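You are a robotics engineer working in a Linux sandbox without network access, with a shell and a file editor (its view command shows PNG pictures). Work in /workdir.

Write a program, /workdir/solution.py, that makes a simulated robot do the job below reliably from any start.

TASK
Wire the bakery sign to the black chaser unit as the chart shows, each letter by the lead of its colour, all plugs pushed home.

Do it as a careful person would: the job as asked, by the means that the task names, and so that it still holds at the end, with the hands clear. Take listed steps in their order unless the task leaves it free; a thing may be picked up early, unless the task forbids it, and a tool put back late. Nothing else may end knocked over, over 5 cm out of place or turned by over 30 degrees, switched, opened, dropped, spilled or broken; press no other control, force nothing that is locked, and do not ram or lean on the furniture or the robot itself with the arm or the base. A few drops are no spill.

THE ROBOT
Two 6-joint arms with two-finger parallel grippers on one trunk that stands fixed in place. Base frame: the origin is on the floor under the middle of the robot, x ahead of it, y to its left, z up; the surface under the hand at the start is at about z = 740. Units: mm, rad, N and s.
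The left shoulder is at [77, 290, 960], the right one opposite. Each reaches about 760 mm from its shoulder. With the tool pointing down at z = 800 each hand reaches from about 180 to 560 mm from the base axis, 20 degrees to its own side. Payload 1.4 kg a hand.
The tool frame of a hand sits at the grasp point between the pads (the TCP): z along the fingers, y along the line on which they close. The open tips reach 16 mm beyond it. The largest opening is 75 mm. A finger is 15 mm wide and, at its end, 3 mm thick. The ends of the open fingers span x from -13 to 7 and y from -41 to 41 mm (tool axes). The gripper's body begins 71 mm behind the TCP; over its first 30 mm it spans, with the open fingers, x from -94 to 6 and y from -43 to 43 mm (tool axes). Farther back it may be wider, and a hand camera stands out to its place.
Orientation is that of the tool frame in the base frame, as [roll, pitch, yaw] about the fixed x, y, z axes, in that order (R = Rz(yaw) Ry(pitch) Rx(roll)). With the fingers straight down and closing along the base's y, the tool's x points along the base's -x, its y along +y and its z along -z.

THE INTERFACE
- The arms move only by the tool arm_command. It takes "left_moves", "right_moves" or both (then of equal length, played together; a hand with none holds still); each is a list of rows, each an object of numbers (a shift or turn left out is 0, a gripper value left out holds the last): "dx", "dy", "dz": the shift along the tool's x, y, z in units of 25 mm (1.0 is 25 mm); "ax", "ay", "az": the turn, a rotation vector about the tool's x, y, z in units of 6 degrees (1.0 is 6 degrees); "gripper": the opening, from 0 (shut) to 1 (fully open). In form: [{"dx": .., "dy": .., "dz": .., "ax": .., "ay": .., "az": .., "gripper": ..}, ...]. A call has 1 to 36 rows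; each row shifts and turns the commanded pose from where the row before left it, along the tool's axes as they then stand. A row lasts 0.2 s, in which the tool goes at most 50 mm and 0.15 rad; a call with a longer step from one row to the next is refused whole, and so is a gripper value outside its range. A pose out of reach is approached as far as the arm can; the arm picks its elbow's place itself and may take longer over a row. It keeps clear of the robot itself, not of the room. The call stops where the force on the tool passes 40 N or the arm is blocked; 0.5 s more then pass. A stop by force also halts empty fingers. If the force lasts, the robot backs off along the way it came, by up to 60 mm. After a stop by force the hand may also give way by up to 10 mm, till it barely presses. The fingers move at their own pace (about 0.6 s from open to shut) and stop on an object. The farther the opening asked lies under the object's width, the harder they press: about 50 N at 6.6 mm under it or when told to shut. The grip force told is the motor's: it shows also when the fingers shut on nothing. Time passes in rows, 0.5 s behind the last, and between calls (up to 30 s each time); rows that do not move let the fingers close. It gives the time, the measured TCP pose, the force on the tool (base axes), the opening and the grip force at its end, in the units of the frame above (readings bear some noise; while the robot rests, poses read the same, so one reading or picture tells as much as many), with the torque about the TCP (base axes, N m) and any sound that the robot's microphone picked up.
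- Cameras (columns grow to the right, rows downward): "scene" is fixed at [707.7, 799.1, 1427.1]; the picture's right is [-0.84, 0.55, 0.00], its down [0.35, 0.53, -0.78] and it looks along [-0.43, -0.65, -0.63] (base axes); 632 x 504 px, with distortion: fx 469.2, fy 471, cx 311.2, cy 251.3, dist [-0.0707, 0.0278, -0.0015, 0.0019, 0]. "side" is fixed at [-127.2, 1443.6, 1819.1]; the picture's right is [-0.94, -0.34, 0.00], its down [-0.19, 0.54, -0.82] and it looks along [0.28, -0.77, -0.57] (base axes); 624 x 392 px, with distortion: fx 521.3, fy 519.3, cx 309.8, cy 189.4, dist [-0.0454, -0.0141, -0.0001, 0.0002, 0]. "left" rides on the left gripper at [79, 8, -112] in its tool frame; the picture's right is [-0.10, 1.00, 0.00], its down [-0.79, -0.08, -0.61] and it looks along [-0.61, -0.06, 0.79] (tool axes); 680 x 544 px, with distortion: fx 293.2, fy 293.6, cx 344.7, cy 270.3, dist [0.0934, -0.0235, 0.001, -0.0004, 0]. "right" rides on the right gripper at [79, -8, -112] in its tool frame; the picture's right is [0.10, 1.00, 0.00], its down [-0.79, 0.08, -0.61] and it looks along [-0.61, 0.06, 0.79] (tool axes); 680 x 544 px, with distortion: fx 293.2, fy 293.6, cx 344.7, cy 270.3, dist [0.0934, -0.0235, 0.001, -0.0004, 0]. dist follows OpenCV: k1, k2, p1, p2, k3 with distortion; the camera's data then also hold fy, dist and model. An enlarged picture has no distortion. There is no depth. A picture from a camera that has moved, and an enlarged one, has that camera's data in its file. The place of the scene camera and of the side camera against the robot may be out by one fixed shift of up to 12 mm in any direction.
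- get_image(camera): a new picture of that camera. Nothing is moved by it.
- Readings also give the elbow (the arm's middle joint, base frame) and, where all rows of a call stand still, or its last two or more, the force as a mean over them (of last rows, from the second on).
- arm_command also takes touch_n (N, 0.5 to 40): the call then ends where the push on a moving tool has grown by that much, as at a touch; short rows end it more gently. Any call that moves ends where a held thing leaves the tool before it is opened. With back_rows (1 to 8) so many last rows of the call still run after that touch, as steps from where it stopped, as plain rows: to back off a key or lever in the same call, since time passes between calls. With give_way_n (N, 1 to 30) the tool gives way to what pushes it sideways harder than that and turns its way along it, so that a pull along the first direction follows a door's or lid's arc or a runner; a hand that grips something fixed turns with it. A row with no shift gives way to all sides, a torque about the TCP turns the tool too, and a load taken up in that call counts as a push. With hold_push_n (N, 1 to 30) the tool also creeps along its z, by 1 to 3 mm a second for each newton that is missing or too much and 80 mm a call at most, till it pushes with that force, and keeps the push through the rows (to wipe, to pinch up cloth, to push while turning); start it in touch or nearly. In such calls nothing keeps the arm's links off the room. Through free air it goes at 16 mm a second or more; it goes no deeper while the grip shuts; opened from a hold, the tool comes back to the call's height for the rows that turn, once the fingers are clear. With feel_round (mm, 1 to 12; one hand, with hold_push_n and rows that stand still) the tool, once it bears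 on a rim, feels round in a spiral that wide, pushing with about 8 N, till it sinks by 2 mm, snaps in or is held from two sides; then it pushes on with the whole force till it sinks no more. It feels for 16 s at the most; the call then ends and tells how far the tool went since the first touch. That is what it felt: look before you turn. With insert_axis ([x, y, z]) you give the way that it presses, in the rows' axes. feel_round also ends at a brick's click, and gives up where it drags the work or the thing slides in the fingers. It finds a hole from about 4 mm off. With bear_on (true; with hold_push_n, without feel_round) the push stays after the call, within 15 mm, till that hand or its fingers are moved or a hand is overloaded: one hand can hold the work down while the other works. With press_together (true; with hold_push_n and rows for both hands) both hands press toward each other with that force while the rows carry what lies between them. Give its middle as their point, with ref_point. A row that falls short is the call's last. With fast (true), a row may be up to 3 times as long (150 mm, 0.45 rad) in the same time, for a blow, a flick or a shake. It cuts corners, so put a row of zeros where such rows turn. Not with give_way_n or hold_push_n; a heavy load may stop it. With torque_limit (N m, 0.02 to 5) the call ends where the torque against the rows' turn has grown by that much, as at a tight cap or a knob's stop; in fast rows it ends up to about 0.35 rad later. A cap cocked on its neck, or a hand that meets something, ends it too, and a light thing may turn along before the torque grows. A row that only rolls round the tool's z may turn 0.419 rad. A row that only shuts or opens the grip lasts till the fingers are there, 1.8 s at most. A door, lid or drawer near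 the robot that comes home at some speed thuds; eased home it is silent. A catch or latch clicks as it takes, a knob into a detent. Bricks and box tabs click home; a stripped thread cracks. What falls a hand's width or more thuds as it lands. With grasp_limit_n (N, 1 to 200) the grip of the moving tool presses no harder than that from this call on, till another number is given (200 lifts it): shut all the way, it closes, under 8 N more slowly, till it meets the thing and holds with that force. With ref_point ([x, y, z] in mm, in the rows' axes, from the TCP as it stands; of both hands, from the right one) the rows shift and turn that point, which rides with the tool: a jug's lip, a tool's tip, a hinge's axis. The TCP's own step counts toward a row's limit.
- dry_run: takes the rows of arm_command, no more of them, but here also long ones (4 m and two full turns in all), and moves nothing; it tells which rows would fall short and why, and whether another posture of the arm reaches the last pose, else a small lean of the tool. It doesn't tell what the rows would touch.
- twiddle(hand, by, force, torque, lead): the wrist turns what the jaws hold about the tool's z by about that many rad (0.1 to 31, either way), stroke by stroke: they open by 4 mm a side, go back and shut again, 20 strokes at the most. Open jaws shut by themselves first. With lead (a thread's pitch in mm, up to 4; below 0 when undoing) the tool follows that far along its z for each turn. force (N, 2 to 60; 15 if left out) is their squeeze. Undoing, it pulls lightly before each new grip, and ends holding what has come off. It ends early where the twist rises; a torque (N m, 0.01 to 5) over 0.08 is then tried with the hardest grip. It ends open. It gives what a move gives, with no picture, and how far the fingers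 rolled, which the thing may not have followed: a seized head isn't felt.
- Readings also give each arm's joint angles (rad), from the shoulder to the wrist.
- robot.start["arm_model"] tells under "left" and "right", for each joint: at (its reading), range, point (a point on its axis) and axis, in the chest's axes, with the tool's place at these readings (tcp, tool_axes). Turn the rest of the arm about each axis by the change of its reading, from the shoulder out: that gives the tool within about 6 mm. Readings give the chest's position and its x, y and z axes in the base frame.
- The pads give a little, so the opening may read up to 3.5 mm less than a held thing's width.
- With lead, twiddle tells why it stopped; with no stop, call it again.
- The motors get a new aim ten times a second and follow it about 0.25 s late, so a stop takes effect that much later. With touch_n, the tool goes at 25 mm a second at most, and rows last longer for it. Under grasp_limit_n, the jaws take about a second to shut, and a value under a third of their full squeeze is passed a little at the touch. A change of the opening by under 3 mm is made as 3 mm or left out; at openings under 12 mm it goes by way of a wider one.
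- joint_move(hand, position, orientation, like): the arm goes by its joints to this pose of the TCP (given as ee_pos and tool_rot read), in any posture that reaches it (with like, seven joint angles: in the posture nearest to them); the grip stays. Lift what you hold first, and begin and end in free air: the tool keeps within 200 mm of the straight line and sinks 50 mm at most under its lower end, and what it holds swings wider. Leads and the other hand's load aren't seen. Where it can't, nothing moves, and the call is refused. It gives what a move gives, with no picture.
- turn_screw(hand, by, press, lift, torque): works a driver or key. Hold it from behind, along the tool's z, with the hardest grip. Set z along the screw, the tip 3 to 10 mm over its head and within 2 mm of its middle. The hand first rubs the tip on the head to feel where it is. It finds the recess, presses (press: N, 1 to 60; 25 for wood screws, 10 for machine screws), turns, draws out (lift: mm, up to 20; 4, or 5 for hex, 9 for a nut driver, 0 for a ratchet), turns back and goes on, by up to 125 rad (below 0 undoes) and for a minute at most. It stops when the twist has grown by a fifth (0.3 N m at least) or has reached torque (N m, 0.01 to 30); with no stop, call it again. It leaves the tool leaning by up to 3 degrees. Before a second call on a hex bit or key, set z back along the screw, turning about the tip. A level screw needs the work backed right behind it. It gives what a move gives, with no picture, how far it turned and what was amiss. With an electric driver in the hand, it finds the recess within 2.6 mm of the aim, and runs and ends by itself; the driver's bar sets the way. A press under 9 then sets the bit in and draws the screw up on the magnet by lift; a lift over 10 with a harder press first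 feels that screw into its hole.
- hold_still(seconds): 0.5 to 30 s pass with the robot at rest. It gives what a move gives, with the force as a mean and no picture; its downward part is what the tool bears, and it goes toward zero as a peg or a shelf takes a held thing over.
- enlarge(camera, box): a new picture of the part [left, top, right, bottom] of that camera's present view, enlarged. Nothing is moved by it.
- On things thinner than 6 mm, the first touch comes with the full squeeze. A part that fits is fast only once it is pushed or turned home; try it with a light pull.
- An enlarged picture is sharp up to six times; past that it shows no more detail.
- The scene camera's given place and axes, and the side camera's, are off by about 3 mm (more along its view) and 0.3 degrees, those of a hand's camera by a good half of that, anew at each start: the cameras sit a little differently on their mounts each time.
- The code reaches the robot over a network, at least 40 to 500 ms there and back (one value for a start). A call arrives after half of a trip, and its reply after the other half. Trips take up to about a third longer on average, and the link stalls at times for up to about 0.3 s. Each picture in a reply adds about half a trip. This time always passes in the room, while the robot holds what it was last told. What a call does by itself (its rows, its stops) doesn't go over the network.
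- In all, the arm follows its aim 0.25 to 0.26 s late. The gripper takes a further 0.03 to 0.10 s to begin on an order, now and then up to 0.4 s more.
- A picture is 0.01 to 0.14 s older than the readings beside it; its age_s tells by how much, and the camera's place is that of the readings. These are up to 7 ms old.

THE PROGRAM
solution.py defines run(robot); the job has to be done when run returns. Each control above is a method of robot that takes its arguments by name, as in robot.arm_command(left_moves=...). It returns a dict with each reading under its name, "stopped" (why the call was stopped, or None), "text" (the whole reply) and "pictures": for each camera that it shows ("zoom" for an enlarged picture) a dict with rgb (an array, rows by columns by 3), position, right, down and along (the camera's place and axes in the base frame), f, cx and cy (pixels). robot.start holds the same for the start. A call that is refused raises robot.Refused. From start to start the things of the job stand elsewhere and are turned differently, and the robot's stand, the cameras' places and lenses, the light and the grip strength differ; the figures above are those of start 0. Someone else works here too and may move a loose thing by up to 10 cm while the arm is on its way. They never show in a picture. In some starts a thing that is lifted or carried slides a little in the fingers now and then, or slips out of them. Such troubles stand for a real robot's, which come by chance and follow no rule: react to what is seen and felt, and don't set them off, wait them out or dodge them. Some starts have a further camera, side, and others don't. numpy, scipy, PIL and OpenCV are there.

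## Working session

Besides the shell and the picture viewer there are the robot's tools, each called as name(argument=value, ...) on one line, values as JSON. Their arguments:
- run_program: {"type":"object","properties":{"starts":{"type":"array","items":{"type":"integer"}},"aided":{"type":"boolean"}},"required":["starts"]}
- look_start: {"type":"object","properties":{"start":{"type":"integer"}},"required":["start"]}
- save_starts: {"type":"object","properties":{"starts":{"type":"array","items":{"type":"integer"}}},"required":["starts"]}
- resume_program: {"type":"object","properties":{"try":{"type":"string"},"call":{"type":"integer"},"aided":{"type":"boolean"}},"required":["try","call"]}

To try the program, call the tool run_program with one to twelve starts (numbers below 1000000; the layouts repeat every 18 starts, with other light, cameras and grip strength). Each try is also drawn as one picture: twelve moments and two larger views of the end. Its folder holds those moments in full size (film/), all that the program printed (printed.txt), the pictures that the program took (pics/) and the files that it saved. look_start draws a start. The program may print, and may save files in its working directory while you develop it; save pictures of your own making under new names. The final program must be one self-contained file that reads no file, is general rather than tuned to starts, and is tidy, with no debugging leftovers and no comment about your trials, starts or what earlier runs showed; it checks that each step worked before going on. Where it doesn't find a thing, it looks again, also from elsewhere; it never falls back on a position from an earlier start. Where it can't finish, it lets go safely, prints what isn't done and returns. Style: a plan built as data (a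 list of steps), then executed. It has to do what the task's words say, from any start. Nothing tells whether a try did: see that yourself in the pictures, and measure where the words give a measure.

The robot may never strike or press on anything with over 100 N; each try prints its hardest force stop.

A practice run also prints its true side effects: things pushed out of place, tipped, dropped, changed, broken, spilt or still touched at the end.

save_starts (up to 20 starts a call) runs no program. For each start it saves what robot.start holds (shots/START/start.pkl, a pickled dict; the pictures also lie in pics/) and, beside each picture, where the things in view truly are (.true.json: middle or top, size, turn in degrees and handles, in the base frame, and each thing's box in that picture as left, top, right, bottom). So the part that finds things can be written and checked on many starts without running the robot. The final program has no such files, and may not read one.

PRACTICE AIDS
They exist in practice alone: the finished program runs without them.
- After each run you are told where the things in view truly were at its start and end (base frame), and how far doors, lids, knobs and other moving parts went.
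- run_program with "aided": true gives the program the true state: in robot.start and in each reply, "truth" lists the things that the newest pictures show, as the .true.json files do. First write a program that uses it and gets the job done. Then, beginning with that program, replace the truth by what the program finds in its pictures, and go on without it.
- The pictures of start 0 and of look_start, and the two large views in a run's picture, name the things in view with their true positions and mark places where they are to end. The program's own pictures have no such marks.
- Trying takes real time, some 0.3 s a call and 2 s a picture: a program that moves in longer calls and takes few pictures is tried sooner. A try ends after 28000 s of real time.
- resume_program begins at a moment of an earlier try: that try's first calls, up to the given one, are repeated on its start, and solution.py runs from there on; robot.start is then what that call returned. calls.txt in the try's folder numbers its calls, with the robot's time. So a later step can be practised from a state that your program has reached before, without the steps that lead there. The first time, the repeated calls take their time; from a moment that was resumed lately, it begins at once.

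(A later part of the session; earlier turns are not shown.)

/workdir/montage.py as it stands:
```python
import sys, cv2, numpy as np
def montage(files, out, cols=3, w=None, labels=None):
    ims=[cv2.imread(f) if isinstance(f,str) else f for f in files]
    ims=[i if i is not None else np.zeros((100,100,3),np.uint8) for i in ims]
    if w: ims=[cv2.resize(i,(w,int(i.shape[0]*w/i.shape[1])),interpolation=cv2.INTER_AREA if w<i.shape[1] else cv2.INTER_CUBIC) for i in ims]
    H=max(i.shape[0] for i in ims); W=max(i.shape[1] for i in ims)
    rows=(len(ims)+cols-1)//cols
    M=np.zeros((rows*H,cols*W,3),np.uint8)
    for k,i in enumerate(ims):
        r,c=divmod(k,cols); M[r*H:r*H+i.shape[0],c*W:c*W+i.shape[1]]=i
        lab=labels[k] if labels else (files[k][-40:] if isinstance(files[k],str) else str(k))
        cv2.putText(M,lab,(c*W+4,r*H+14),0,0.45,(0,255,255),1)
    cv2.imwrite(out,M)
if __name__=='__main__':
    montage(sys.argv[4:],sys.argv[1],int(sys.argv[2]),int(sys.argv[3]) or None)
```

```bash
cd /workdir && cat > sfm.py <<'EOF'
import sys, pickle, numpy as np, cv2
from scipy.spatial.transform import Rotation as Rot
from scipy.optimize import least_squares
from scipy.sparse import lil_matrix, coo_matrix
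from scipy.sparse.linalg import spsolve
def K(p): return np.array([[p['f'],0,p['cx']],[0,p.get('fy',p['f']),p['cy']],[0,0,1]])
def D(p): return np.array(p.get('dist',np.zeros(5)),float)
def camR(p):
    M=np.array([p['right'],p['down'],p['along']]).T
    u,_,v=np.linalg.svd(M); return u@v
def undist(p,uv): return cv2.undistortPoints(np.asarray(uv,np.float64).reshape(-1,1,2),K(p),D(p)).reshape(-1,2)
def run(folder):
    L=[e for e in pickle.load(open(folder+'/log.pkl','rb'))['log'] if e['cam'] in('left','right') and 'zoom' not in e]
    masks={}
    for h in('left','right'):
        S=np.array([cv2.cvtColor(e['pic']['rgb'],cv2.COLOR_RGB2GRAY) for e in L if e['cam']==h])
        m=(np.percentile(S,85,axis=0)<125).astype(np.uint8); m[:200]=0
        m=cv2.dilate(m,np.ones((15,15),np.uint8)); masks[h]=(1-m)*255
    sift=cv2.SIFT_create(1500,contrastThreshold=0.012)
    F=[]
    for e in L:
        g=cv2.cvtColor(e['pic']['rgb'],cv2.COLOR_RGB2GRAY)
        kp,de=sift.detectAndCompute(g,masks[e['cam']].astype(np.uint8))
        de=np.sqrt(de/de.sum(1,keepdims=True))
        uv=np.array([k.pt for k in kp])-0.25
        F.append((undist(e['pic'],uv),de.astype(np.float32)))
    R=[camR(e['pic']) for e in L]; C=[np.array(e['pic']['position'],float) for e in L]
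    par={}
    def find(a):
        while par.setdefault(a,a)!=a: par[a]=par[par[a]]; a=par[a]
        return a
    for i in range(len(L)):
        for j in range(i+1,len(L)):
            S=F[i][1]@F[j][1].T
            b=S.argmax(1); s=np.partition(S,-2,axis=1)
            d1=np.sqrt(np.maximum(2-2*s[:,-1],0)); d2=np.sqrt(2-2*s[:,-2])
            ok=np.where((d1<0.72*d2)&(S.argmax(0)[b]==np.arange(len(b))))[0]
            if len(ok)<15: continue
            E,inl=cv2.findEssentialMat(F[i][0][ok],F[j][0][b[ok]],np.eye(3),cv2.RANSAC,0.999,0.8/293)
            if inl is None or inl.sum()<15: continue
            for a in ok[inl.ravel()>0]: par[find((i,a))]=find((j,b[a]))
    T={}
    for k in list(par): T.setdefault(find(k),[]).append(k)
    obs=[];X=[]
    for t in T.values():
        if len(t)<3 or len({i for i,_ in t})<len(t): continue
        A=np.zeros((3,3));bb=np.zeros(3)
        for i,a in t:
            d=R[i]@np.r_[F[i][0][a],1]; d/=np.linalg.norm(d); M=np.eye(3)-np.outer(d,d); A+=M; bb+=M@C[i]
        if np.linalg.eigvalsh(A)[0]<0.03: continue
        x=np.linalg.solve(A,bb)
        pc=[R[i].T@(x-C[i]) for i,a in t]
        if min(p[2] for p in pc)<40 or max(np.linalg.norm(p[:2]/p[2]-F[i][0][a]) for p,(i,a) in zip(pc,t))>0.15: continue
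        for i,a in t: obs.append((i,len(X),*F[i][0][a]))
        X.append(x)
    obs=np.array(obs); X=np.array(X); ci=obs[:,0].astype(int); pi=obs[:,1].astype(int); uv=obs[:,2:]
    R=np.array(R);C=np.array(C);R0=R.copy();C0=C.copy();n=len(L)
    def skew(v):
        z=np.zeros(len(v)); return np.stack([np.stack([z,-v[:,2],v[:,1]],1),np.stack([v[:,2],z,-v[:,0]],1),np.stack([-v[:,1],v[:,0],z],1)],1)
    for it in range(40):
        d=X[pi]-C[ci]; Rt=R[ci].transpose(0,2,1); pc=np.einsum('nij,nj->ni',Rt,d)
        r=(pc[:,:2]/pc[:,2:]-uv)*293
        e=np.linalg.norm(r,axis=1); sc=max(0.4,10*0.8**it); w=1/np.sqrt(1+(e/sc)**2)/0.4
        Jp=np.zeros((len(r),2,3)); Jp[:,0,0]=Jp[:,1,1]=293/pc[:,2]; Jp[:,:,2]=-293*pc[:,:2]/pc[:,2:]**2
        JX=Jp@Rt; J=np.concatenate([JX@skew(d),-JX,JX],2)*w[:,None,None]
        cols=np.concatenate([ci[:,None]*6+np.arange(6),n*6+pi[:,None]*3+np.arange(3)],1)
        Jm=coo_matrix((J.ravel(),(np.repeat(np.arange(2*len(r)),9),np.repeat(cols,2,axis=0).ravel())),shape=(2*len(r),n*6+X.size)).tocsr()
        pw=np.r_[np.tile([1/0.1]*3+[1/20.]*3,n),np.full(X.size,1e-2)]
        pr=np.r_[np.concatenate([Rot.from_matrix(R@R0.transpose(0,2,1)).as_rotvec(),C-C0],1).ravel(),np.zeros(X.size)]
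        from scipy.sparse import diags
        dx=spsolve((Jm.T@Jm+diags(pw**2)).tocsc(),-(Jm.T@(r*w[:,None]).ravel()+pw**2*pr))
        dc=dx[:n*6].reshape(n,6); R=Rot.from_rotvec(dc[:,:3]).as_matrix()@R; C=C+dc[:,3:]; X=X+dx[n*6:].reshape(-1,3)
    print(folder,'pts',len(X),'obs',len(r),'median err',np.median(e),'inl',(e<1).mean(),'per cam',np.bincount(ci[e<1],minlength=n))
    good=np.bincount(pi,weights=e>1,minlength=len(X))==0
    pickle.dump(dict(R=R,C=C,R0=R0,C0=C0,X=X[good],cnt=np.bincount(ci[e<1],minlength=n)),open(folder+'/sfm.pkl','wb'))
if __name__=='__main__':
    for f in sys.argv[1:]: run(f)
EOF
time python3 sfm.py runs/003_start0 runs/003_start4 runs/003_start7
```

```text
runs/003_start0 pts 564 obs 3411 median err 0.23280330825794174 inl 0.8639695104075051 per cam [ 57  53  67  98  87  86 111 102  91  73  69  53  79  71  41  14  10   0
  45  20  33   8  70  83  84  94  58  39  28  51  83  85  69  71  71  81
  60  60  53  56  63  61  13  13   9  10  10  18   5  60  25  87  70  39]
runs/003_start4 pts 769 obs 4759 median err 0.22522213266046207 inl 0.8711914267703299 per cam [101  68 113 148 126 125 127 108  48  32  21   7  64  90  92  63  37  54
  50  34  22  15  98  77 101 116  78 105  66 109 115 151  98 114 115  80
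  45  29  17  70  71  95 106  94  45  42  16  11   3  88 111  95 143  97]
runs/003_start7 pts 540 obs 2840 median err 0.22796894810988488 inl 0.8577464788732394 per cam [ 86  52  70 110 100  56  80  64  70  67  55  28  33  83  82  82  82  28
  28  26  20   3  77  79  87 117  81  15  11  28  38  32  48  23  11  32
  34  44  10  24  69  43  28  14  50  15   0   9   0  14   6  43  32  17]
real	2m0.664s
user	3m13.606s
sys	0m2.367s
```

```bash
cd /workdir && cat > gauge.py <<'EOF'
import sys, pickle, numpy as np, cv2
from sfm import *
np.set_printoptions(precision=1,suppress=True,linewidth=200)
def proj(p,R,C,X):
    pc=(np.atleast_2d(X)-C)@R
    return cv2.projectPoints(pc.reshape(-1,1,3),np.zeros(3),np.zeros(3),K(p),D(p))[0].reshape(-1,2)
def corners(t):
    y=np.radians(t['yaw']+90); a=np.array([np.cos(y),np.sin(y),0]); b=np.array([-a[1],a[0],0])
    return np.array([np.array(t['centre'])+23*i*a+6.5*j*b+[0,0,6.5*k] for i in(-1,1) for j in(-1,1) for k in(-1,1)])
for folder in sys.argv[1:]:
    L=[e for e in pickle.load(open(folder+'/log.pkl','rb'))['log'] if e['cam'] in('left','right') and 'zoom' not in e]
    S=pickle.load(open(folder+'/sfm.pkl','rb')); R,C,X=S['R'],S['C'],S['X']
    # are the boxes drawn from the true or the read pose?
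    def res(x,R,C,use=False):
        Q=Rot.from_rotvec(x[:3]/100).as_matrix(); out=[]
        for i,e in enumerate(L):
            if S['cnt'][i]<40: continue
            for t in e['truth']:
                if 'box' in t and 'plug' in t['name'] and t['tilt']==90 and min(t['box'])>5 and t['box'][2]<675 and t['box'][3]<540:
                    uv=proj(e['pic'],Q@R[i],Q@(C[i]-[350,0,800])*(1+x[6]/100)+[350,0,800]+x[3:6],corners(t))
                    out+=list(np.r_[uv.min(0),uv.max(0)]-t['box'])
        return np.array(out)
    print(np.median(abs(res(np.zeros(7),S['R0'],S['C0']))),np.median(abs(res(np.zeros(7),R,C))))
    o=least_squares(res,np.zeros(7),args=(R,C),loss='soft_l1'); x=o.x; print(x,np.median(abs(o.fun)),len(o.fun))
    Q=Rot.from_rotvec(x[:3]/100).as_matrix()
    f=lambda P:(P-[350,0,800])@Q.T*(1+x[6]/100)+[350,0,800]+x[3:6]
    R=Q@R; C=f(C); X=f(X); S.update(R=R,C=C,X=X); pickle.dump(S,open(folder+'/sfm2.pkl','wb'))
    h,b=np.histogram(X[:,2],np.arange(730,790,1)); print([(int(b[i]),int(h[i])) for i in range(len(h)) if h[i]>5])
    for i,e in enumerate(L):
        if S['cnt'][i]<40 or i%2: continue
        h=e['cam']; p=np.array(e['r'][h+'_ee_pos']); T=Rot.from_euler('xyz',e['r'][h+'_tool_rot']).as_matrix()
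        dR=R[i]@S['R0'][i].T; pt=C[i]+dR@(p-S['C0'][i])
        print(h[0],p,'dTCP',pt-p,'dR',np.degrees(Rot.from_matrix(dR).as_rotvec()),'dCam',C[i]-S['C0'][i], np.degrees(e['r'][h+'_joint angles']).round())
EOF
python3 gauge.py runs/003_start0 runs/003_start4 runs/003_start7
```

```text
nan nan
[0. 0. 0. 0. 0. 0. 0.] nan 0
[(743, 7), (746, 7), (747, 7), (750, 6), (776, 39), (777, 66), (778, 37), (779, 10)]
l [299.4 303.7 979.6] dTCP [-8.8 -3.1 -5.9] dR [-0.7  1.2 -1. ] dCam [-6.3 -0.4 -4.4] [ -1.   2.   0. 102.  75.  90.  -1.]
l [299.2 199.4 980.1] dTCP [-4.4  1.2 -4.8] dR [ 0.4  0.9 -1. ] dCam [-2.   1.6 -3.5] [22.  6.  0. 98. 76. 90.  2.]
l [279.2   1.7 963.5] dTCP [ 3.6  8.5 -3.8] dR [ 1.5  0.1 -0.9] dCam [ 3.9  6.9 -3.5] [48. 28.  0. 73. 78. 90. 48.]
l [277.1  -1.1 897.5] dTCP [ 2.8  7.1 -3.1] dR [ 1.7  0.2 -1.3] dCam [ 3.5  5.5 -2.6] [49. 31.  0. 84. 66. 90. 48.]
l [298.4   2.5 845.9] dTCP [ 5.2  9.5 -2.9] dR [ 2.5  0.3 -0.8] dCam [ 5.7  7.4 -2.1] [ 53.  25.   0. 104.  39. 105.  51.]
l [319.7   1.3 845.4] dTCP [ 7.   9.3 -3.7] dR [ 3.7 -0.  -0.3] dCam [ 7.   8.6 -3.3] [ 60.  20.   0. 120.  14. 129.  51.]
l [319.1  59.1 852.4] dTCP [ 2.  4. -3.] dR [ 1.8  0.1 -1.1] dCam [ 3.5  2.7 -0.8] [ 41.  21.   0. 109.  36.  88.  11.]
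l [383.7  -0.  876.4] dTCP [ 1.9  9.7 -0.9] dR [ 1.6  0.7 -1. ] dCam [3.4 8.3 0.5] [41. 43.  0. 68. 63. 94. 40.]
l [398.3 150.5 850.5] dTCP [-2.7  0.5 -0.9] dR [ 0.7  0.9 -1.2] dCam [-0.   0.5  0.8] [23. 34.  0. 91. 53. 86. -7.]
l [307.8 152.8 902.2] dTCP [-2.3  0.4 -4.3] dR [ 0.1  0.1 -0.9] dCam [-1.3  1.2 -4.1] [ 16.  16.   0. 108.  58.  69.  17.]
l [314.5 149.7 949.2] dTCP [-5.   2.3 -3.5] dR [ 0.2  1.  -1.3] dCam [-3.6  3.2 -2.7] [22. 19.  0. 92. 78. 87. 51.]
l [318.4 295.7 980.7] dTCP [-7.9 -3.8 -5. ] dR [-1.1  1.1 -1.3] dCam [-5.4 -0.  -4.1] [ 1. 15.  0. 90. 85. 90.  1.]
r [ 279.6 -101.   979.9] dTCP [-2.2  0.5  1.3] dR [ 0.3 -0.   0.7] dCam [-2.2 -1.2  1.2] [37. 12.  0. 91. 76. 90. 37.]
r [280.5  -1.2 961.2] dTCP [-4.4 -2.2 -1.8] dR [-0.2  0.5  0.6] dCam [-2.9 -2.6 -1. ] [51. 32.  0. 68. 80. 90. 22.]
r [280.2   2.7 857.4] dTCP [-2.9 -5.2  0.5] dR [-0.2  0.3  1. ] dCam [-2.  -6.2  1. ] [49. 32.  0. 91. 56. 90. 48.]
r [319.8  -0.6 846.6] dTCP [-1.9 -7.  -1.7] dR [-0.7  0.6  1.7] dCam [ -1.2 -10.6  -0.3] [ 58.  21.   0. 116.  21. 123.  51.]
r [318.1  -0.4 846.3] dTCP [-4.5 -4.9  1.1] dR [-0.5  0.4  2.6] dCam [-0.  -8.6  2.5] [ 49.  13.   0. 128.  -0.  92.  11.]
r [381.2 -98.7 872.5] dTCP [-2.7  0.5  4.9] dR [ 0.5 -0.   1.4] dCam [-2.5 -2.6  4.7] [30. 29.  0. 92. 53. 93. 29.]
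r [ 301.9 -103.2  984.7] dTCP [-0.8  1.5  2. ] dR [ 0.5 -0.4  0.4] dCam [-1.6 -0.1  1.5] [32. 23.  0. 78. 86. 86. 33.]
nan nan
[0. 0. 0. 0. 0. 0. 0.] nan 0
[(741, 12), (742, 19), (743, 8), (746, 14), (747, 10), (751, 10), (752, 11), (758, 7), (776, 12), (777, 44), (778, 57), (779, 12), (780, 7)]
l [297.6 302.7 980.4] dTCP [-8.6 -7.1  2. ] dR [-1.3  0.5 -1.6] dCam [-7.4 -2.3  2.4] [ -0.   2.   0. 103.  76.  91.  -0.]
l [299.5 201.4 980.8] dTCP [-6.3 -4.3  0.7] dR [-0.5  1.  -1.6] dCam [-3.3 -1.5  1.6] [22.  7.  0. 97. 76. 90.  2.]
l [281.2   1.3 961.9] dTCP [ 1.   1.9 -2.8] dR [ 0.9  1.2 -1.6] dCam [ 3.6  2.3 -1. ] [48. 28.  0. 74. 78. 90. 48.]
l [278.6  -0.6 896. ] dTCP [ 0.   2.5 -3.1] dR [ 1.   1.5 -1.9] dCam [ 3.3  3.  -0.9] [49. 31.  0. 85. 65. 90. 48.]
l [299.4   1.1 846.4] dTCP [ 2.3  6.1 -4.2] dR [ 2.4  1.6 -1.8] dCam [ 4.9  6.2 -0.7] [ 53.  25.   0. 103.  40. 105.  51.]
l [318.3  60.7 850.5] dTCP [-1.6  0.9 -1.5] dR [ 1.3  0.9 -2.3] dCam [2.4 2.  1.2] [ 41.  20.   0. 110.  36.  89.  11.]
l [382.7   0.8 875.4] dTCP [ 0.7  6.2 -1.3] dR [ 1.   1.5 -1.8] dCam [3.8 7.3 1.3] [41. 43.  0. 68. 63. 94. 40.]
l [400.  150.1 850.7] dTCP [-4.3 -0.4  2.2] dR [-0.2  1.  -1.9] dCam [-0.4  2.2  3.2] [23. 34.  0. 90. 53. 86. -6.]
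l [307.1 153.7 902.1] dTCP [-2.5 -2.7  2.3] dR [-1.  -0.5 -1.2] dCam [-2.4  0.7  0.9] [ 16.  16.   0. 108.  58.  69.  17.]
l [315.6 150.5 949.9] dTCP [-5.3 -1.8  1.4] dR [-0.9  0.9 -1.6] dCam [-4.2  1.6  2.7] [22. 19.  0. 91. 78. 87. 51.]
l [319.  296.  978.8] dTCP [-7.6 -8.1  2.4] dR [-2.   0.2 -1.5] dCam [-6.8 -2.3  2.3] [ 1. 15.  0. 90. 84. 90.  1.]
r [ 303.1 -300.3  979. ] dTCP [ 2.3 -0.4 -1. ] dR [-0.1 -0.1  0.7] dCam [ 2.7 -1.  -1. ] [  4.   2.   0. 103.  75.  90. -25.]
r [ 280.7 -101.2  980.8] dTCP [ 0.4 -4.3 -0.8] dR [-1.  -0.8  0.8] dCam [-1.1 -3.5 -1.9] [37. 13.  0. 90. 77. 90. 37.]
r [280.2  -0.8 962.3] dTCP [-1.3 -5.8 -0.7] dR [-1.2 -1.2  0.7] dCam [-3.  -4.4 -1.1] [51. 32.  0. 68. 80. 90. 22.]
r [279.7   3.7 857.7] dTCP [-0.4 -4.6  0. ] dR [-1.2 -1.1  1. ] dCam [-2.4 -3.7 -1.4] [49. 32.  0. 91. 56. 90. 49.]
r [320.3  -1.  847.1] dTCP [ 0.3 -5.  -1.5] dR [-1.  -1.2  0.7] dCam [-0.3 -6.1 -4.1] [ 58.  21.   0. 115.  21. 123.  51.]
r [381.9 -99.  873.1] dTCP [-1.1  0.7  1.4] dR [-0.8 -0.5  1. ] dCam [-1.7  0.4  0.8] [30. 30.  0. 91. 53. 93. 30.]
r [382.7  79.2 875.6] dTCP [-3.  -3.8  0.2] dR [-1.1 -0.8  0.8] dCam [-4.  -3.6 -1.1] [ 50.  51.   0.  53.  64. 102.  48.]
r [414.8 -60.8 810. ] dTCP [-1.7  0.5  0.7] dR [-0.8 -0.4  1. ] dCam [-2.  -0.4  0.1] [ 36.  35.   0.  98.  30. 102.  33.]
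r [ 306.7 -150.9  903.6] dTCP [ 3.7 -1.1  0.5] dR [-0.6 -1.1  1. ] dCam [ 0.9 -0.9 -1. ] [ 33.  30.   0.  89.  79. 102.  33.]
r [ 300.3 -102.4  984.7] dTCP [ 1.1 -2.9 -0.7] dR [-1.  -1.   0.8] dCam [-1.  -1.8 -1.7] [33. 23.  0. 78. 86. 86. 33.]
nan nan
[0. 0. 0. 0. 0. 0. 0.] nan 0
[(745, 6), (746, 10), (750, 6), (752, 7), (777, 41), (778, 92), (779, 51), (780, 6)]
l [298.2 301.8 978.9] dTCP [ 0.1 -0.6  1.5] dR [-0.1 -1.1  1.8] dCam [-2.2 -3.  -0.1] [ -0.   2.   0. 103.  75.  90.  -0.]
l [299.2 199.1 981.1] dTCP [-1.8  2.   0.1] dR [ 0.3 -1.1  1.8] dCam [-5.  -0.7 -1.2] [22.  6.  0. 97. 76. 90.  2.]
l [278.5   1.  962.6] dTCP [-0.6  6.7 -2.6] dR [ 1.2 -1.1  1.7] dCam [-2.9  2.  -4. ] [48. 28.  0. 73. 78. 90. 48.]
l [277.7  -0.5 896.2] dTCP [-0.7  6.5 -2.5] dR [ 1.3 -1.1  1.4] dCam [-3.   2.1 -3.9] [49. 31.  0. 84. 66. 90. 48.]
l [299.5   1.6 845.9] dTCP [ 1.7  9.1 -1.9] dR [ 0.6 -1.   1.5] dCam [ 0.1  5.3 -3.9] [ 53.  25.   0. 104.  39. 105.  51.]
l [319.1   1.9 845.5] dTCP [ 2.9  8.8 -2. ] dR [-0.2 -1.2  0.9] dCam [ 2.4  6.9 -4.8] [ 60.  20.   0. 120.  14. 128.  51.]
l [383.8   1.5 874.7] dTCP [-0.8  7.   0.7] dR [ 0.7 -0.8  1.7] dCam [-2.5  3.  -0.5] [40. 43.  0. 69. 63. 94. 40.]
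l [398.6 -79.8 842. ] dTCP [-3.2  7.5 -1.6] dR [ 0.6 -0.5  1.2] dCam [-4.7  4.6 -1.9] [49. 48.  0. 68. 44. 98. 28.]
l [307.1 153.8 902.3] dTCP [1.2 3.4 2.2] dR [ 0.8 -0.4  1.7] dCam [-0.8  0.1  2.3] [ 16.  16.   0. 108.  58.  69.  17.]
l [314.4 149.7 950.7] dTCP [-0.   2.1  0.5] dR [ 1.  -1.2  1.4] dCam [-1.7 -1.2 -1.3] [22. 19.  0. 91. 78. 87. 51.]
l [319.1 296.5 980.4] dTCP [ 0.6 -2.1  1.6] dR [ 0.2 -1.3  1.6] dCam [-2.2 -4.3  0.3] [ 0. 15.  0. 90. 85. 89.  1.]
r [280.4  -1.4 961.4] dTCP [ 1.9 -6.  -0.1] dR [-1.   1.6 -2. ] dCam [ 3.5 -1.9  2.5] [51. 32.  0. 68. 80. 90. 22.]
r [382.2 -99.2 873.4] dTCP [-1.9 -2.1  2.8] dR [ 0.6  1.9 -1.3] dCam [ 1.3 -1.1  5.7] [30. 29.  0. 91. 53. 93. 29.]
r [413.  -60.7 809.4] dTCP [ 0.1 -5.3  0.5] dR [ 0.1  2.4 -0.9] dCam [ 3.2 -3.7  5. ] [ 36.  35.   0.  98.  30. 102.  33.]
numpy/_core/fromnumeric.py:3860: RuntimeWarning: Mean of empty slice.
  return _methods._mean(a, axis=axis, dtype=dtype,
numpy/_core/_methods.py:144: RuntimeWarning: invalid value encountered in scalar divide
  ret = ret.dtype.type(ret / rcount)
```

```bash
cd /workdir && python3 - <<'EOF'
import pickle, numpy as np, cv2
from sfm import *
L=[e for e in pickle.load(open('runs/003_start0/log.pkl','rb'))['log'] if e['cam'] in('left','right')]
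print(L[3]['truth'][:2])
from montage import montage
idx=[3,7,9,12,14,30]
montage([cv2.cvtColor(L[i]['pic']['rgb'],cv2.COLOR_RGB2BGR) for i in idx],'v/a.png',3,None,[str(i) for i in idx])
EOF
```

```text
[{'name': 'green jumper lead', 'centre': [465.0, -312.0, 743.0], 'corners': [[595.0, -330.0, 746.0], [334.0, -293.0, 746.0], [334.0, -293.0, 746.0], [595.0, -330.0, 746.0]], 'top_z': 746.0}, {'name': 'green barrel plug', 'centre': [313.0, -290.0, 746.0], 'size': [13.0, 13.0, 46.0], 'yaw': -98.0, 'tilt': 90, 'foot_top_z': [740.0, 753.0]}]
```

View /workdir/v/a.png

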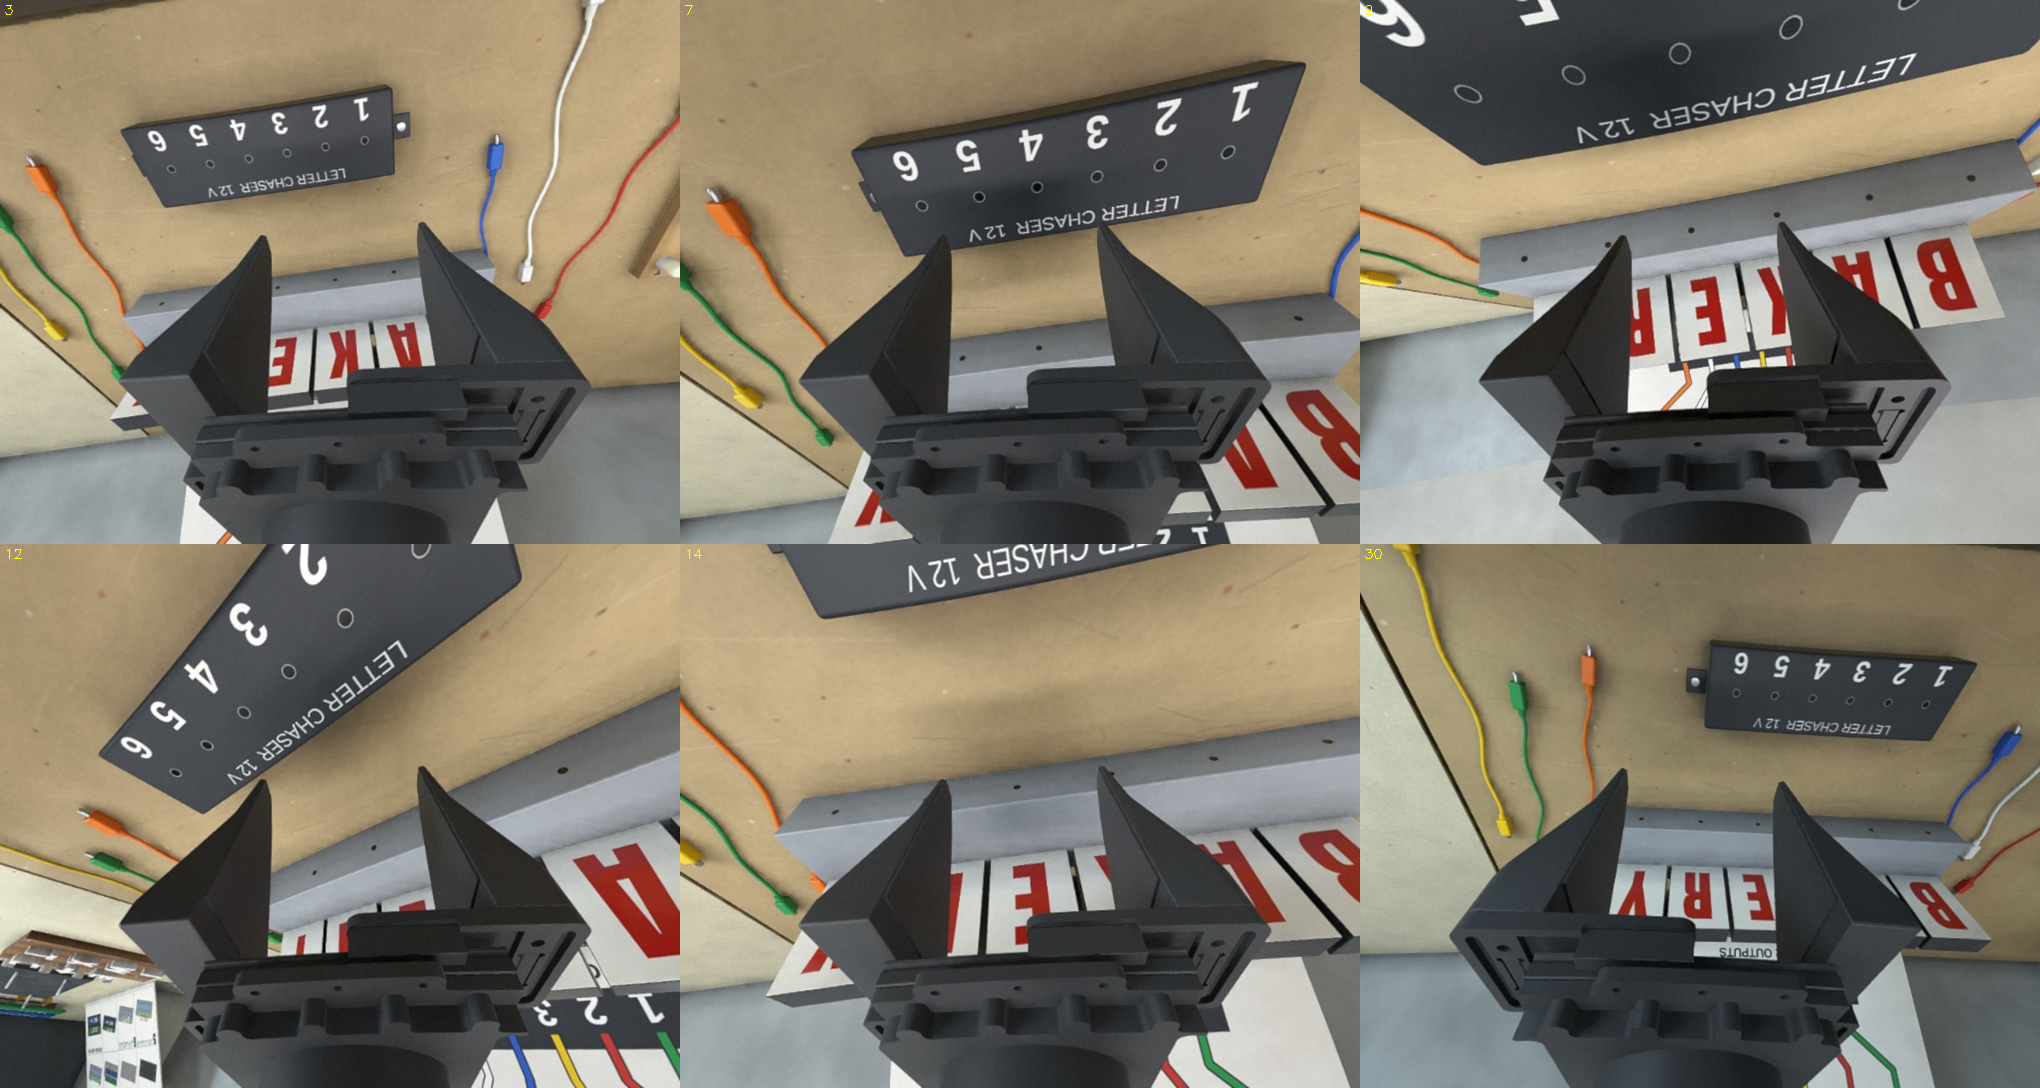

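```bash
cd /workdir && cat > measure.py <<'EOF'
import pickle, numpy as np, cv2
from sfm import *
np.set_printoptions(precision=2,suppress=True,linewidth=200)
L=[e for e in pickle.load(open('runs/003_start0/log.pkl','rb'))['log'] if e['cam'] in('left','right')]
S=pickle.load(open('runs/003_start0/sfm.pkl','rb')); R,C,X=S['R'],S['C'],S['X']
def proj(i,X):
    p=L[i]['pic']; pc=(np.atleast_2d(X)-C[i])@R[i]
    return cv2.projectPoints(pc.reshape(-1,1,3),np.zeros(3),np.zeros(3),K(p),D(p))[0].reshape(-1,2)
def tri(o):
    A=np.zeros((3,3));b=np.zeros(3)
    for i,uv in o.items():
        d=R[i]@np.r_[undist(L[i]['pic'],[uv])[0],1]; d/=np.linalg.norm(d); M=np.eye(3)-np.outer(d,d); A+=M;b+=M@C[i]
    x=np.linalg.solve(A,b); return x,max(np.linalg.norm(proj(i,x)[0]-uv) for i,uv in o.items())
P={'r6':{3:(171,169),7:(242,206),12:(176,229),30:(376,149)},'r5':{3:(210,164),7:(299,197),9:(108,94),12:(207,201)},'r2':{3:(325,147),7:(480,165),9:(431,27),30:(528,158)},'r1':{3:(364,140),7:(548,152),30:(566,160)},
'c1':{3:(121,130),7:(172,152),12:(99,210),30:(352,97)},'c2':{3:(392,88),7:(626,64),30:(617,118)},'c3':{3:(395,174),7:(577,201),12:(521,35),30:(572,196)},'c4':{3:(165,207),7:(225,256),9:(122,165),12:(203,270),30:(344,184)},
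'hY':{3:(163,303),9:(164,258),14:(153,268)},'hE':{3:(277,288),7:(282,358),9:(331,230),14:(337,243),12:(315,328)},'hK':{3:(335,279),7:(359,348),9:(418,214),12:(374,303)},'hB':{7:(619,318),9:(611,178),12:(562,226),30:(569,290)},
'bfr':{3:(143,294),9:(121,238),14:(121,255)},'tfr':{3:(125,318),9:(121,277),14:(95,287)},
'orange':{3:(41,177),7:(49,218),12:(104,277),30:(228,123)},'blue':{3:(495,158),30:(649,199)},'greenfar':{3:(119,373),7:(144,437),14:(107,362)},'yellowfar':{3:(56,329),7:(67,397),30:(143,283)},'whitefar':{3:(526,271),30:(613,305)},'redfar':{3:(543,309),30:(604,342)},
'Ytopfront':{3:(111,417),14:(86,452)},'Ytopback':{3:(120,430),14:(98,465)},'Btopfront':{9:(644,317),30:(621,396)}
}
T={}
if __name__=='__main__':
  for k,o in P.items():
    T[k],e=tri(o); print(k,T[k],round(e,1))
EOF
python3 measure.py
```

```text
r6 [283.28 -65.73 780.17] 0.5
r5 [277.21 -31.04 787.64] 86.7
r2 [279.14  80.81 778.95] 88.9
r1 [277.67 130.95 776.27] 0.3
c1 [244.87 -95.28 776.69] 3.0
c2 [239.   159.64 770.76] 1.3
c3 [315.   160.92 774.93] 1.4
c4 [322.57 -93.64 778.67] 0.6
hY [ 458.16 -165.64  779.52] 2.3
hE [401.98 -13.43 820.42] 60.8
hK [398.52  44.77 815.86] 55.7
hB [382.3  165.31 823.86] 49.1
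bfr [ 460.22 -208.86  752.44] 2.6
tfr [ 466.06 -213.92  790.53] 4.0
orange [ 285.3  -218.17  754.02] 2.2
blue [321.36 274.56 748.81] 1.6
greenfar [ 623.73 -330.64  760.79] 0.7
yellowfar [ 506.28 -358.7   760.31] 1.8
whitefar [488.68 346.52 751.36] 0.6
redfar [577.32 394.8  746.38] 0.4
Ytopfront [ 515.45 -188.76  903.35] 0.0
Ytopback [ 543.73 -196.67  903.85] 3.5
Btopfront [517.75 277.87 887.6 ] 6.6
```

```bash
cd /workdir && cat > m2.py <<'EOF'
from measure import *
from montage import montage
def rect(i,Ri,Ci,O,a,b,ext,res):
    p=L[i]['pic']; u=np.arange(ext[0],ext[1],res); v=np.arange(ext[2],ext[3],res)
    P=O+u[None,:,None]*a+v[:,None,None]*b
    pc=(P.reshape(-1,3)-Ci)@Ri; x=pc[:,0]/pc[:,2]; y=pc[:,1]/pc[:,2]; r2=x*x+y*y; d=D(p); k=1+d[0]*r2+d[1]*r2*r2
    U=(x*k+2*d[2]*x*y+d[3]*(r2+2*x*x))*p['f']+p['cx']; V=(y*k+d[2]*(r2+2*y*y)+2*d[3]*x*y)*p['fy']+p['cy']
    U[(pc[:,2]<1)|(r2>2.6)]=-9
    return cv2.remap(p['rgb'][...,::-1],U.reshape(len(v),-1).astype(np.float32),V.reshape(len(v),-1).astype(np.float32),cv2.INTER_CUBIC)
M={'r6':(0,-100,0),'r1':(0,100,0),'r5':(0,-60,0),'r2':(0,60,0),'c1':(-38.5,-129,0),'c2':(-38.5,129,0),'c3':(38.5,129,0),'c4':(38.5,-129,0)}
ims=[]
for i in (3,7):
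    ks=[k for k in M if i in P[k]]
    ok,rv,tv=cv2.solvePnP(np.array([M[k] for k in ks],float),np.array([P[k][i] for k in ks],float),K(L[i]['pic']),D(L[i]['pic']))
    Ri=cv2.Rodrigues(rv)[0].T; Ci=-Ri@tv.ravel(); print(Ci,L[i]['pic']['position'],np.degrees(Rot.from_matrix(Ri@S['R0'][i].T).as_rotvec()))
    ims.append(rect(i,Ri,Ci,np.zeros(3),np.array([0,-1,0]),np.array([-1,0,0]),(-160,160,-50,50),0.2))
cv2.imwrite('v/a.png',np.vstack(ims))
EOF
python3 m2.py
```

```text
[-71.36  89.9  316.36] [ 199.   111.7 1092.6] [ 0.62  2.01 -2.74]
[-75.03 -22.51 194.5 ] [197.7   6.9 967.8] [ 2.82  1.7  -2.8 ]
```

View /workdir/v/a.png

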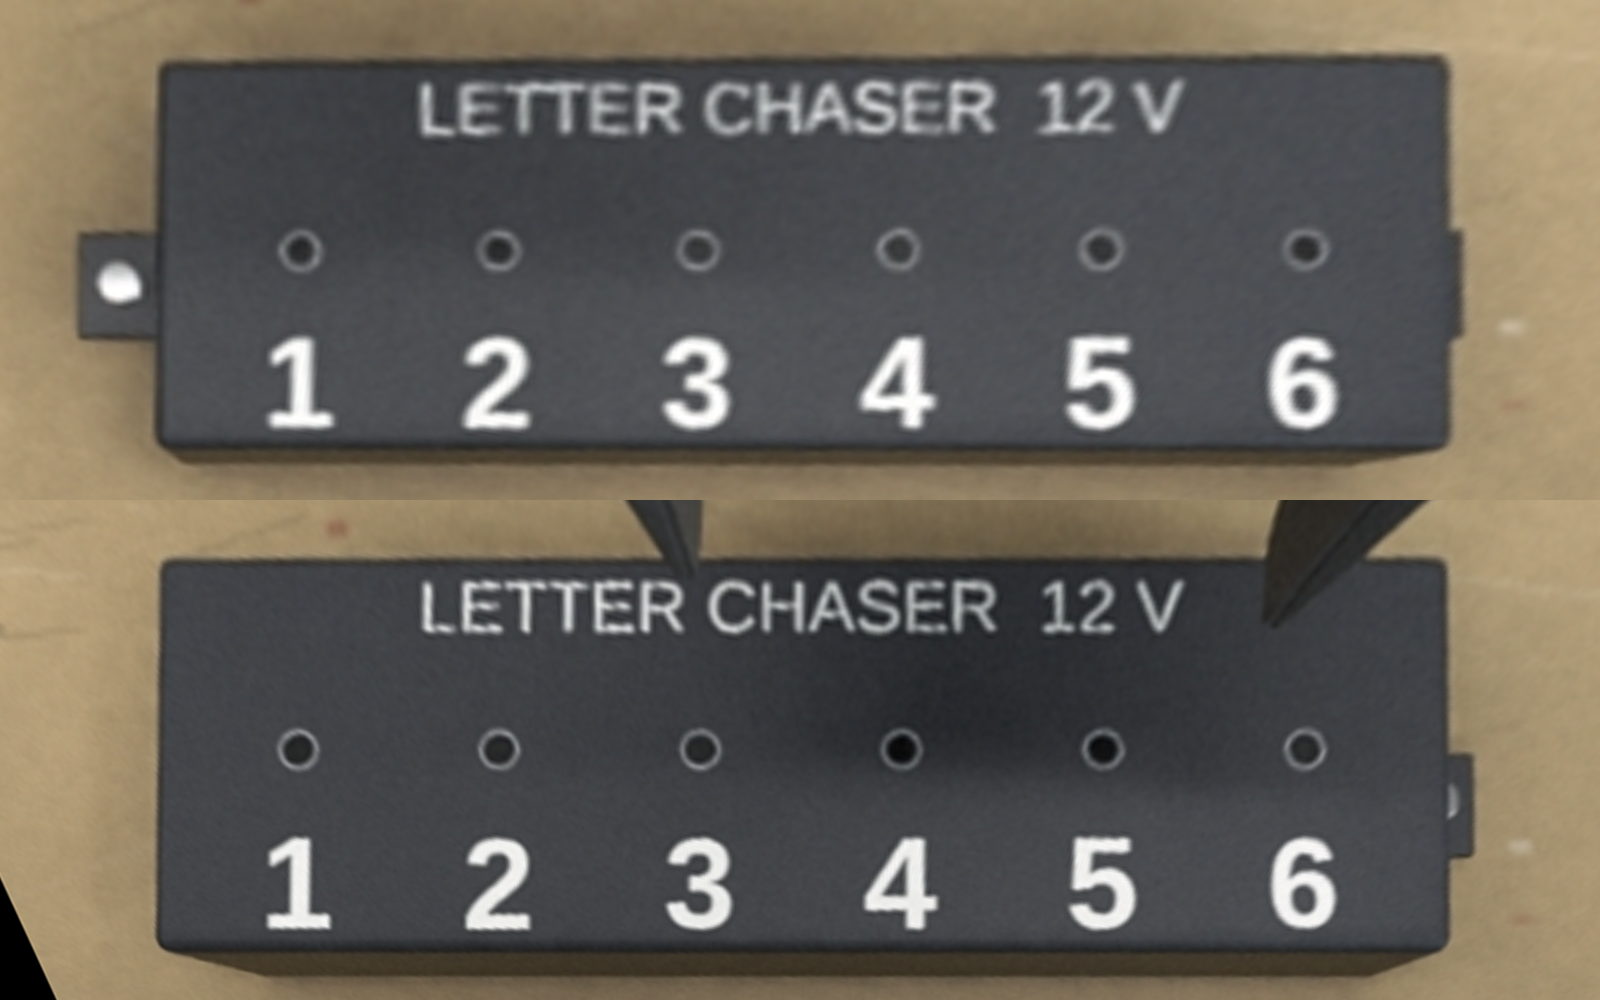

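```bash
cd /workdir && cat > m3.py <<'EOF'
from measure import *
P.pop('r5');P.pop('r2')
P['r5']={3:(210,164),7:(299,197),12:(207,201),30:(414,152)}; P['r2']={3:(325,147),7:(480,165),12:(345,74),30:(528,158)}
P['hE']={3:(277,288),7:(282,358),9:(331,230),14:(337,243),12:(315,328)}; P['hK']={3:(335,279),7:(359,348),9:(418,214),12:(374,303)}
P['hB']={7:(619,318),9:(611,178),12:(562,226),30:(569,290)}
for k in ('hE','hK','hB'): P[k].pop(12)
P['r5'][9]=(108,94); P['r2'][9]=(431,27)
for k in ('r5','r2','hE','hK','hB','c4','hY'):
    o={i:v for i,v in P[k].items() if i not in (9,)}
    x,e=tri(o); print(k,x,e,proj(9,x),P[k].get(9),proj(12,x))
EOF
python3 m3.py
```

```text
r5 [282.35 -26.39 778.97] 0.3199817972350722 [[214.18  75.94]] (108, 94) [[207.24 201.21]]
r2 [278.94  91.73 776.84] 0.46427418181808716 [[551.61  -2.85]] (431, 27) [[344.84  74.2 ]]
hE [395.74 -10.97 837.59] 63.86755714138485 [[321.04 282.46]] (331, 230) [[327.29 338.99]]
hK [484.63  33.89 744.07] 33.952441945979324 [[365.6  206.57]] (418, 214) [[417.41 280.21]]
hB [452.47 245.29 767.64] 1.1739828186889392 [[613.24 175.57]] (611, 178) [[741.52 154.18]]
c4 [322.64 -93.67 778.45] 0.5915526751229484 [[122.46 164.21]] (122, 165) [[203.38 269.59]]
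hY [361.84 -59.21 895.39] 1.9454847686254448 [[235.15 387.07]] (164, 258) [[227.12 425.08]]
```

```bash
cd /workdir && cat > m3.py <<'EOF'
from measure import *
from montage import montage
Q={'hY':{9:(164,258),14:(153,268),12:(315,328)},'hE':{7:(282,358),9:(331,230),14:(337,243)},'hK':{7:(359,348),9:(418,214)},'hB':{7:(619,318),9:(611,178),30:(569,290)},'hR':{9:(248,244),12:(374,303)},'hA':{9:(509,197),14:(534,214),3:(393,271)}}
for k,o in Q.items(): print(k,tri(o))
import m2
ims=[]
a=np.array([0.018,-1,0]);a/=np.linalg.norm(a)
for i,dx in ((9,0),(14,0),(9,55),(14,55),(17,55)):
    ims.append(m2.rect(i,R[i],C[i],np.array([457+dx,40,770]),a,np.array([0,0,-1]),(-260,260,-140 if dx else -30,30),0.33))
cv2.imwrite('v/a.png',np.vstack(ims[:4]))
EOF
python3 m3.py
```

```text
hY (array([ 481.34, -161.12,  761.53]), np.float64(32.766475751389024))
hE (array([398.19, -18.71, 818.97]), np.float64(54.06431629262143))
hK (array([322.52,  24.26, 849.32]), np.float64(67.85158853389348))
hB (array([450.18, 242.08, 770.23]), np.float64(1.4081543596176922))
hR (array([521.73, -77.26, 737.11]), np.float64(30.17874969912163))
hA (array([448.51, 157.62, 773.66]), np.float64(0.7961241248099192))
[-71.36  89.9  316.36] [ 199.   111.7 1092.6] [ 0.62  2.01 -2.74]
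[-75.03 -22.51 194.5 ] [197.7   6.9 967.8] [ 2.82  1.7  -2.8 ]
```

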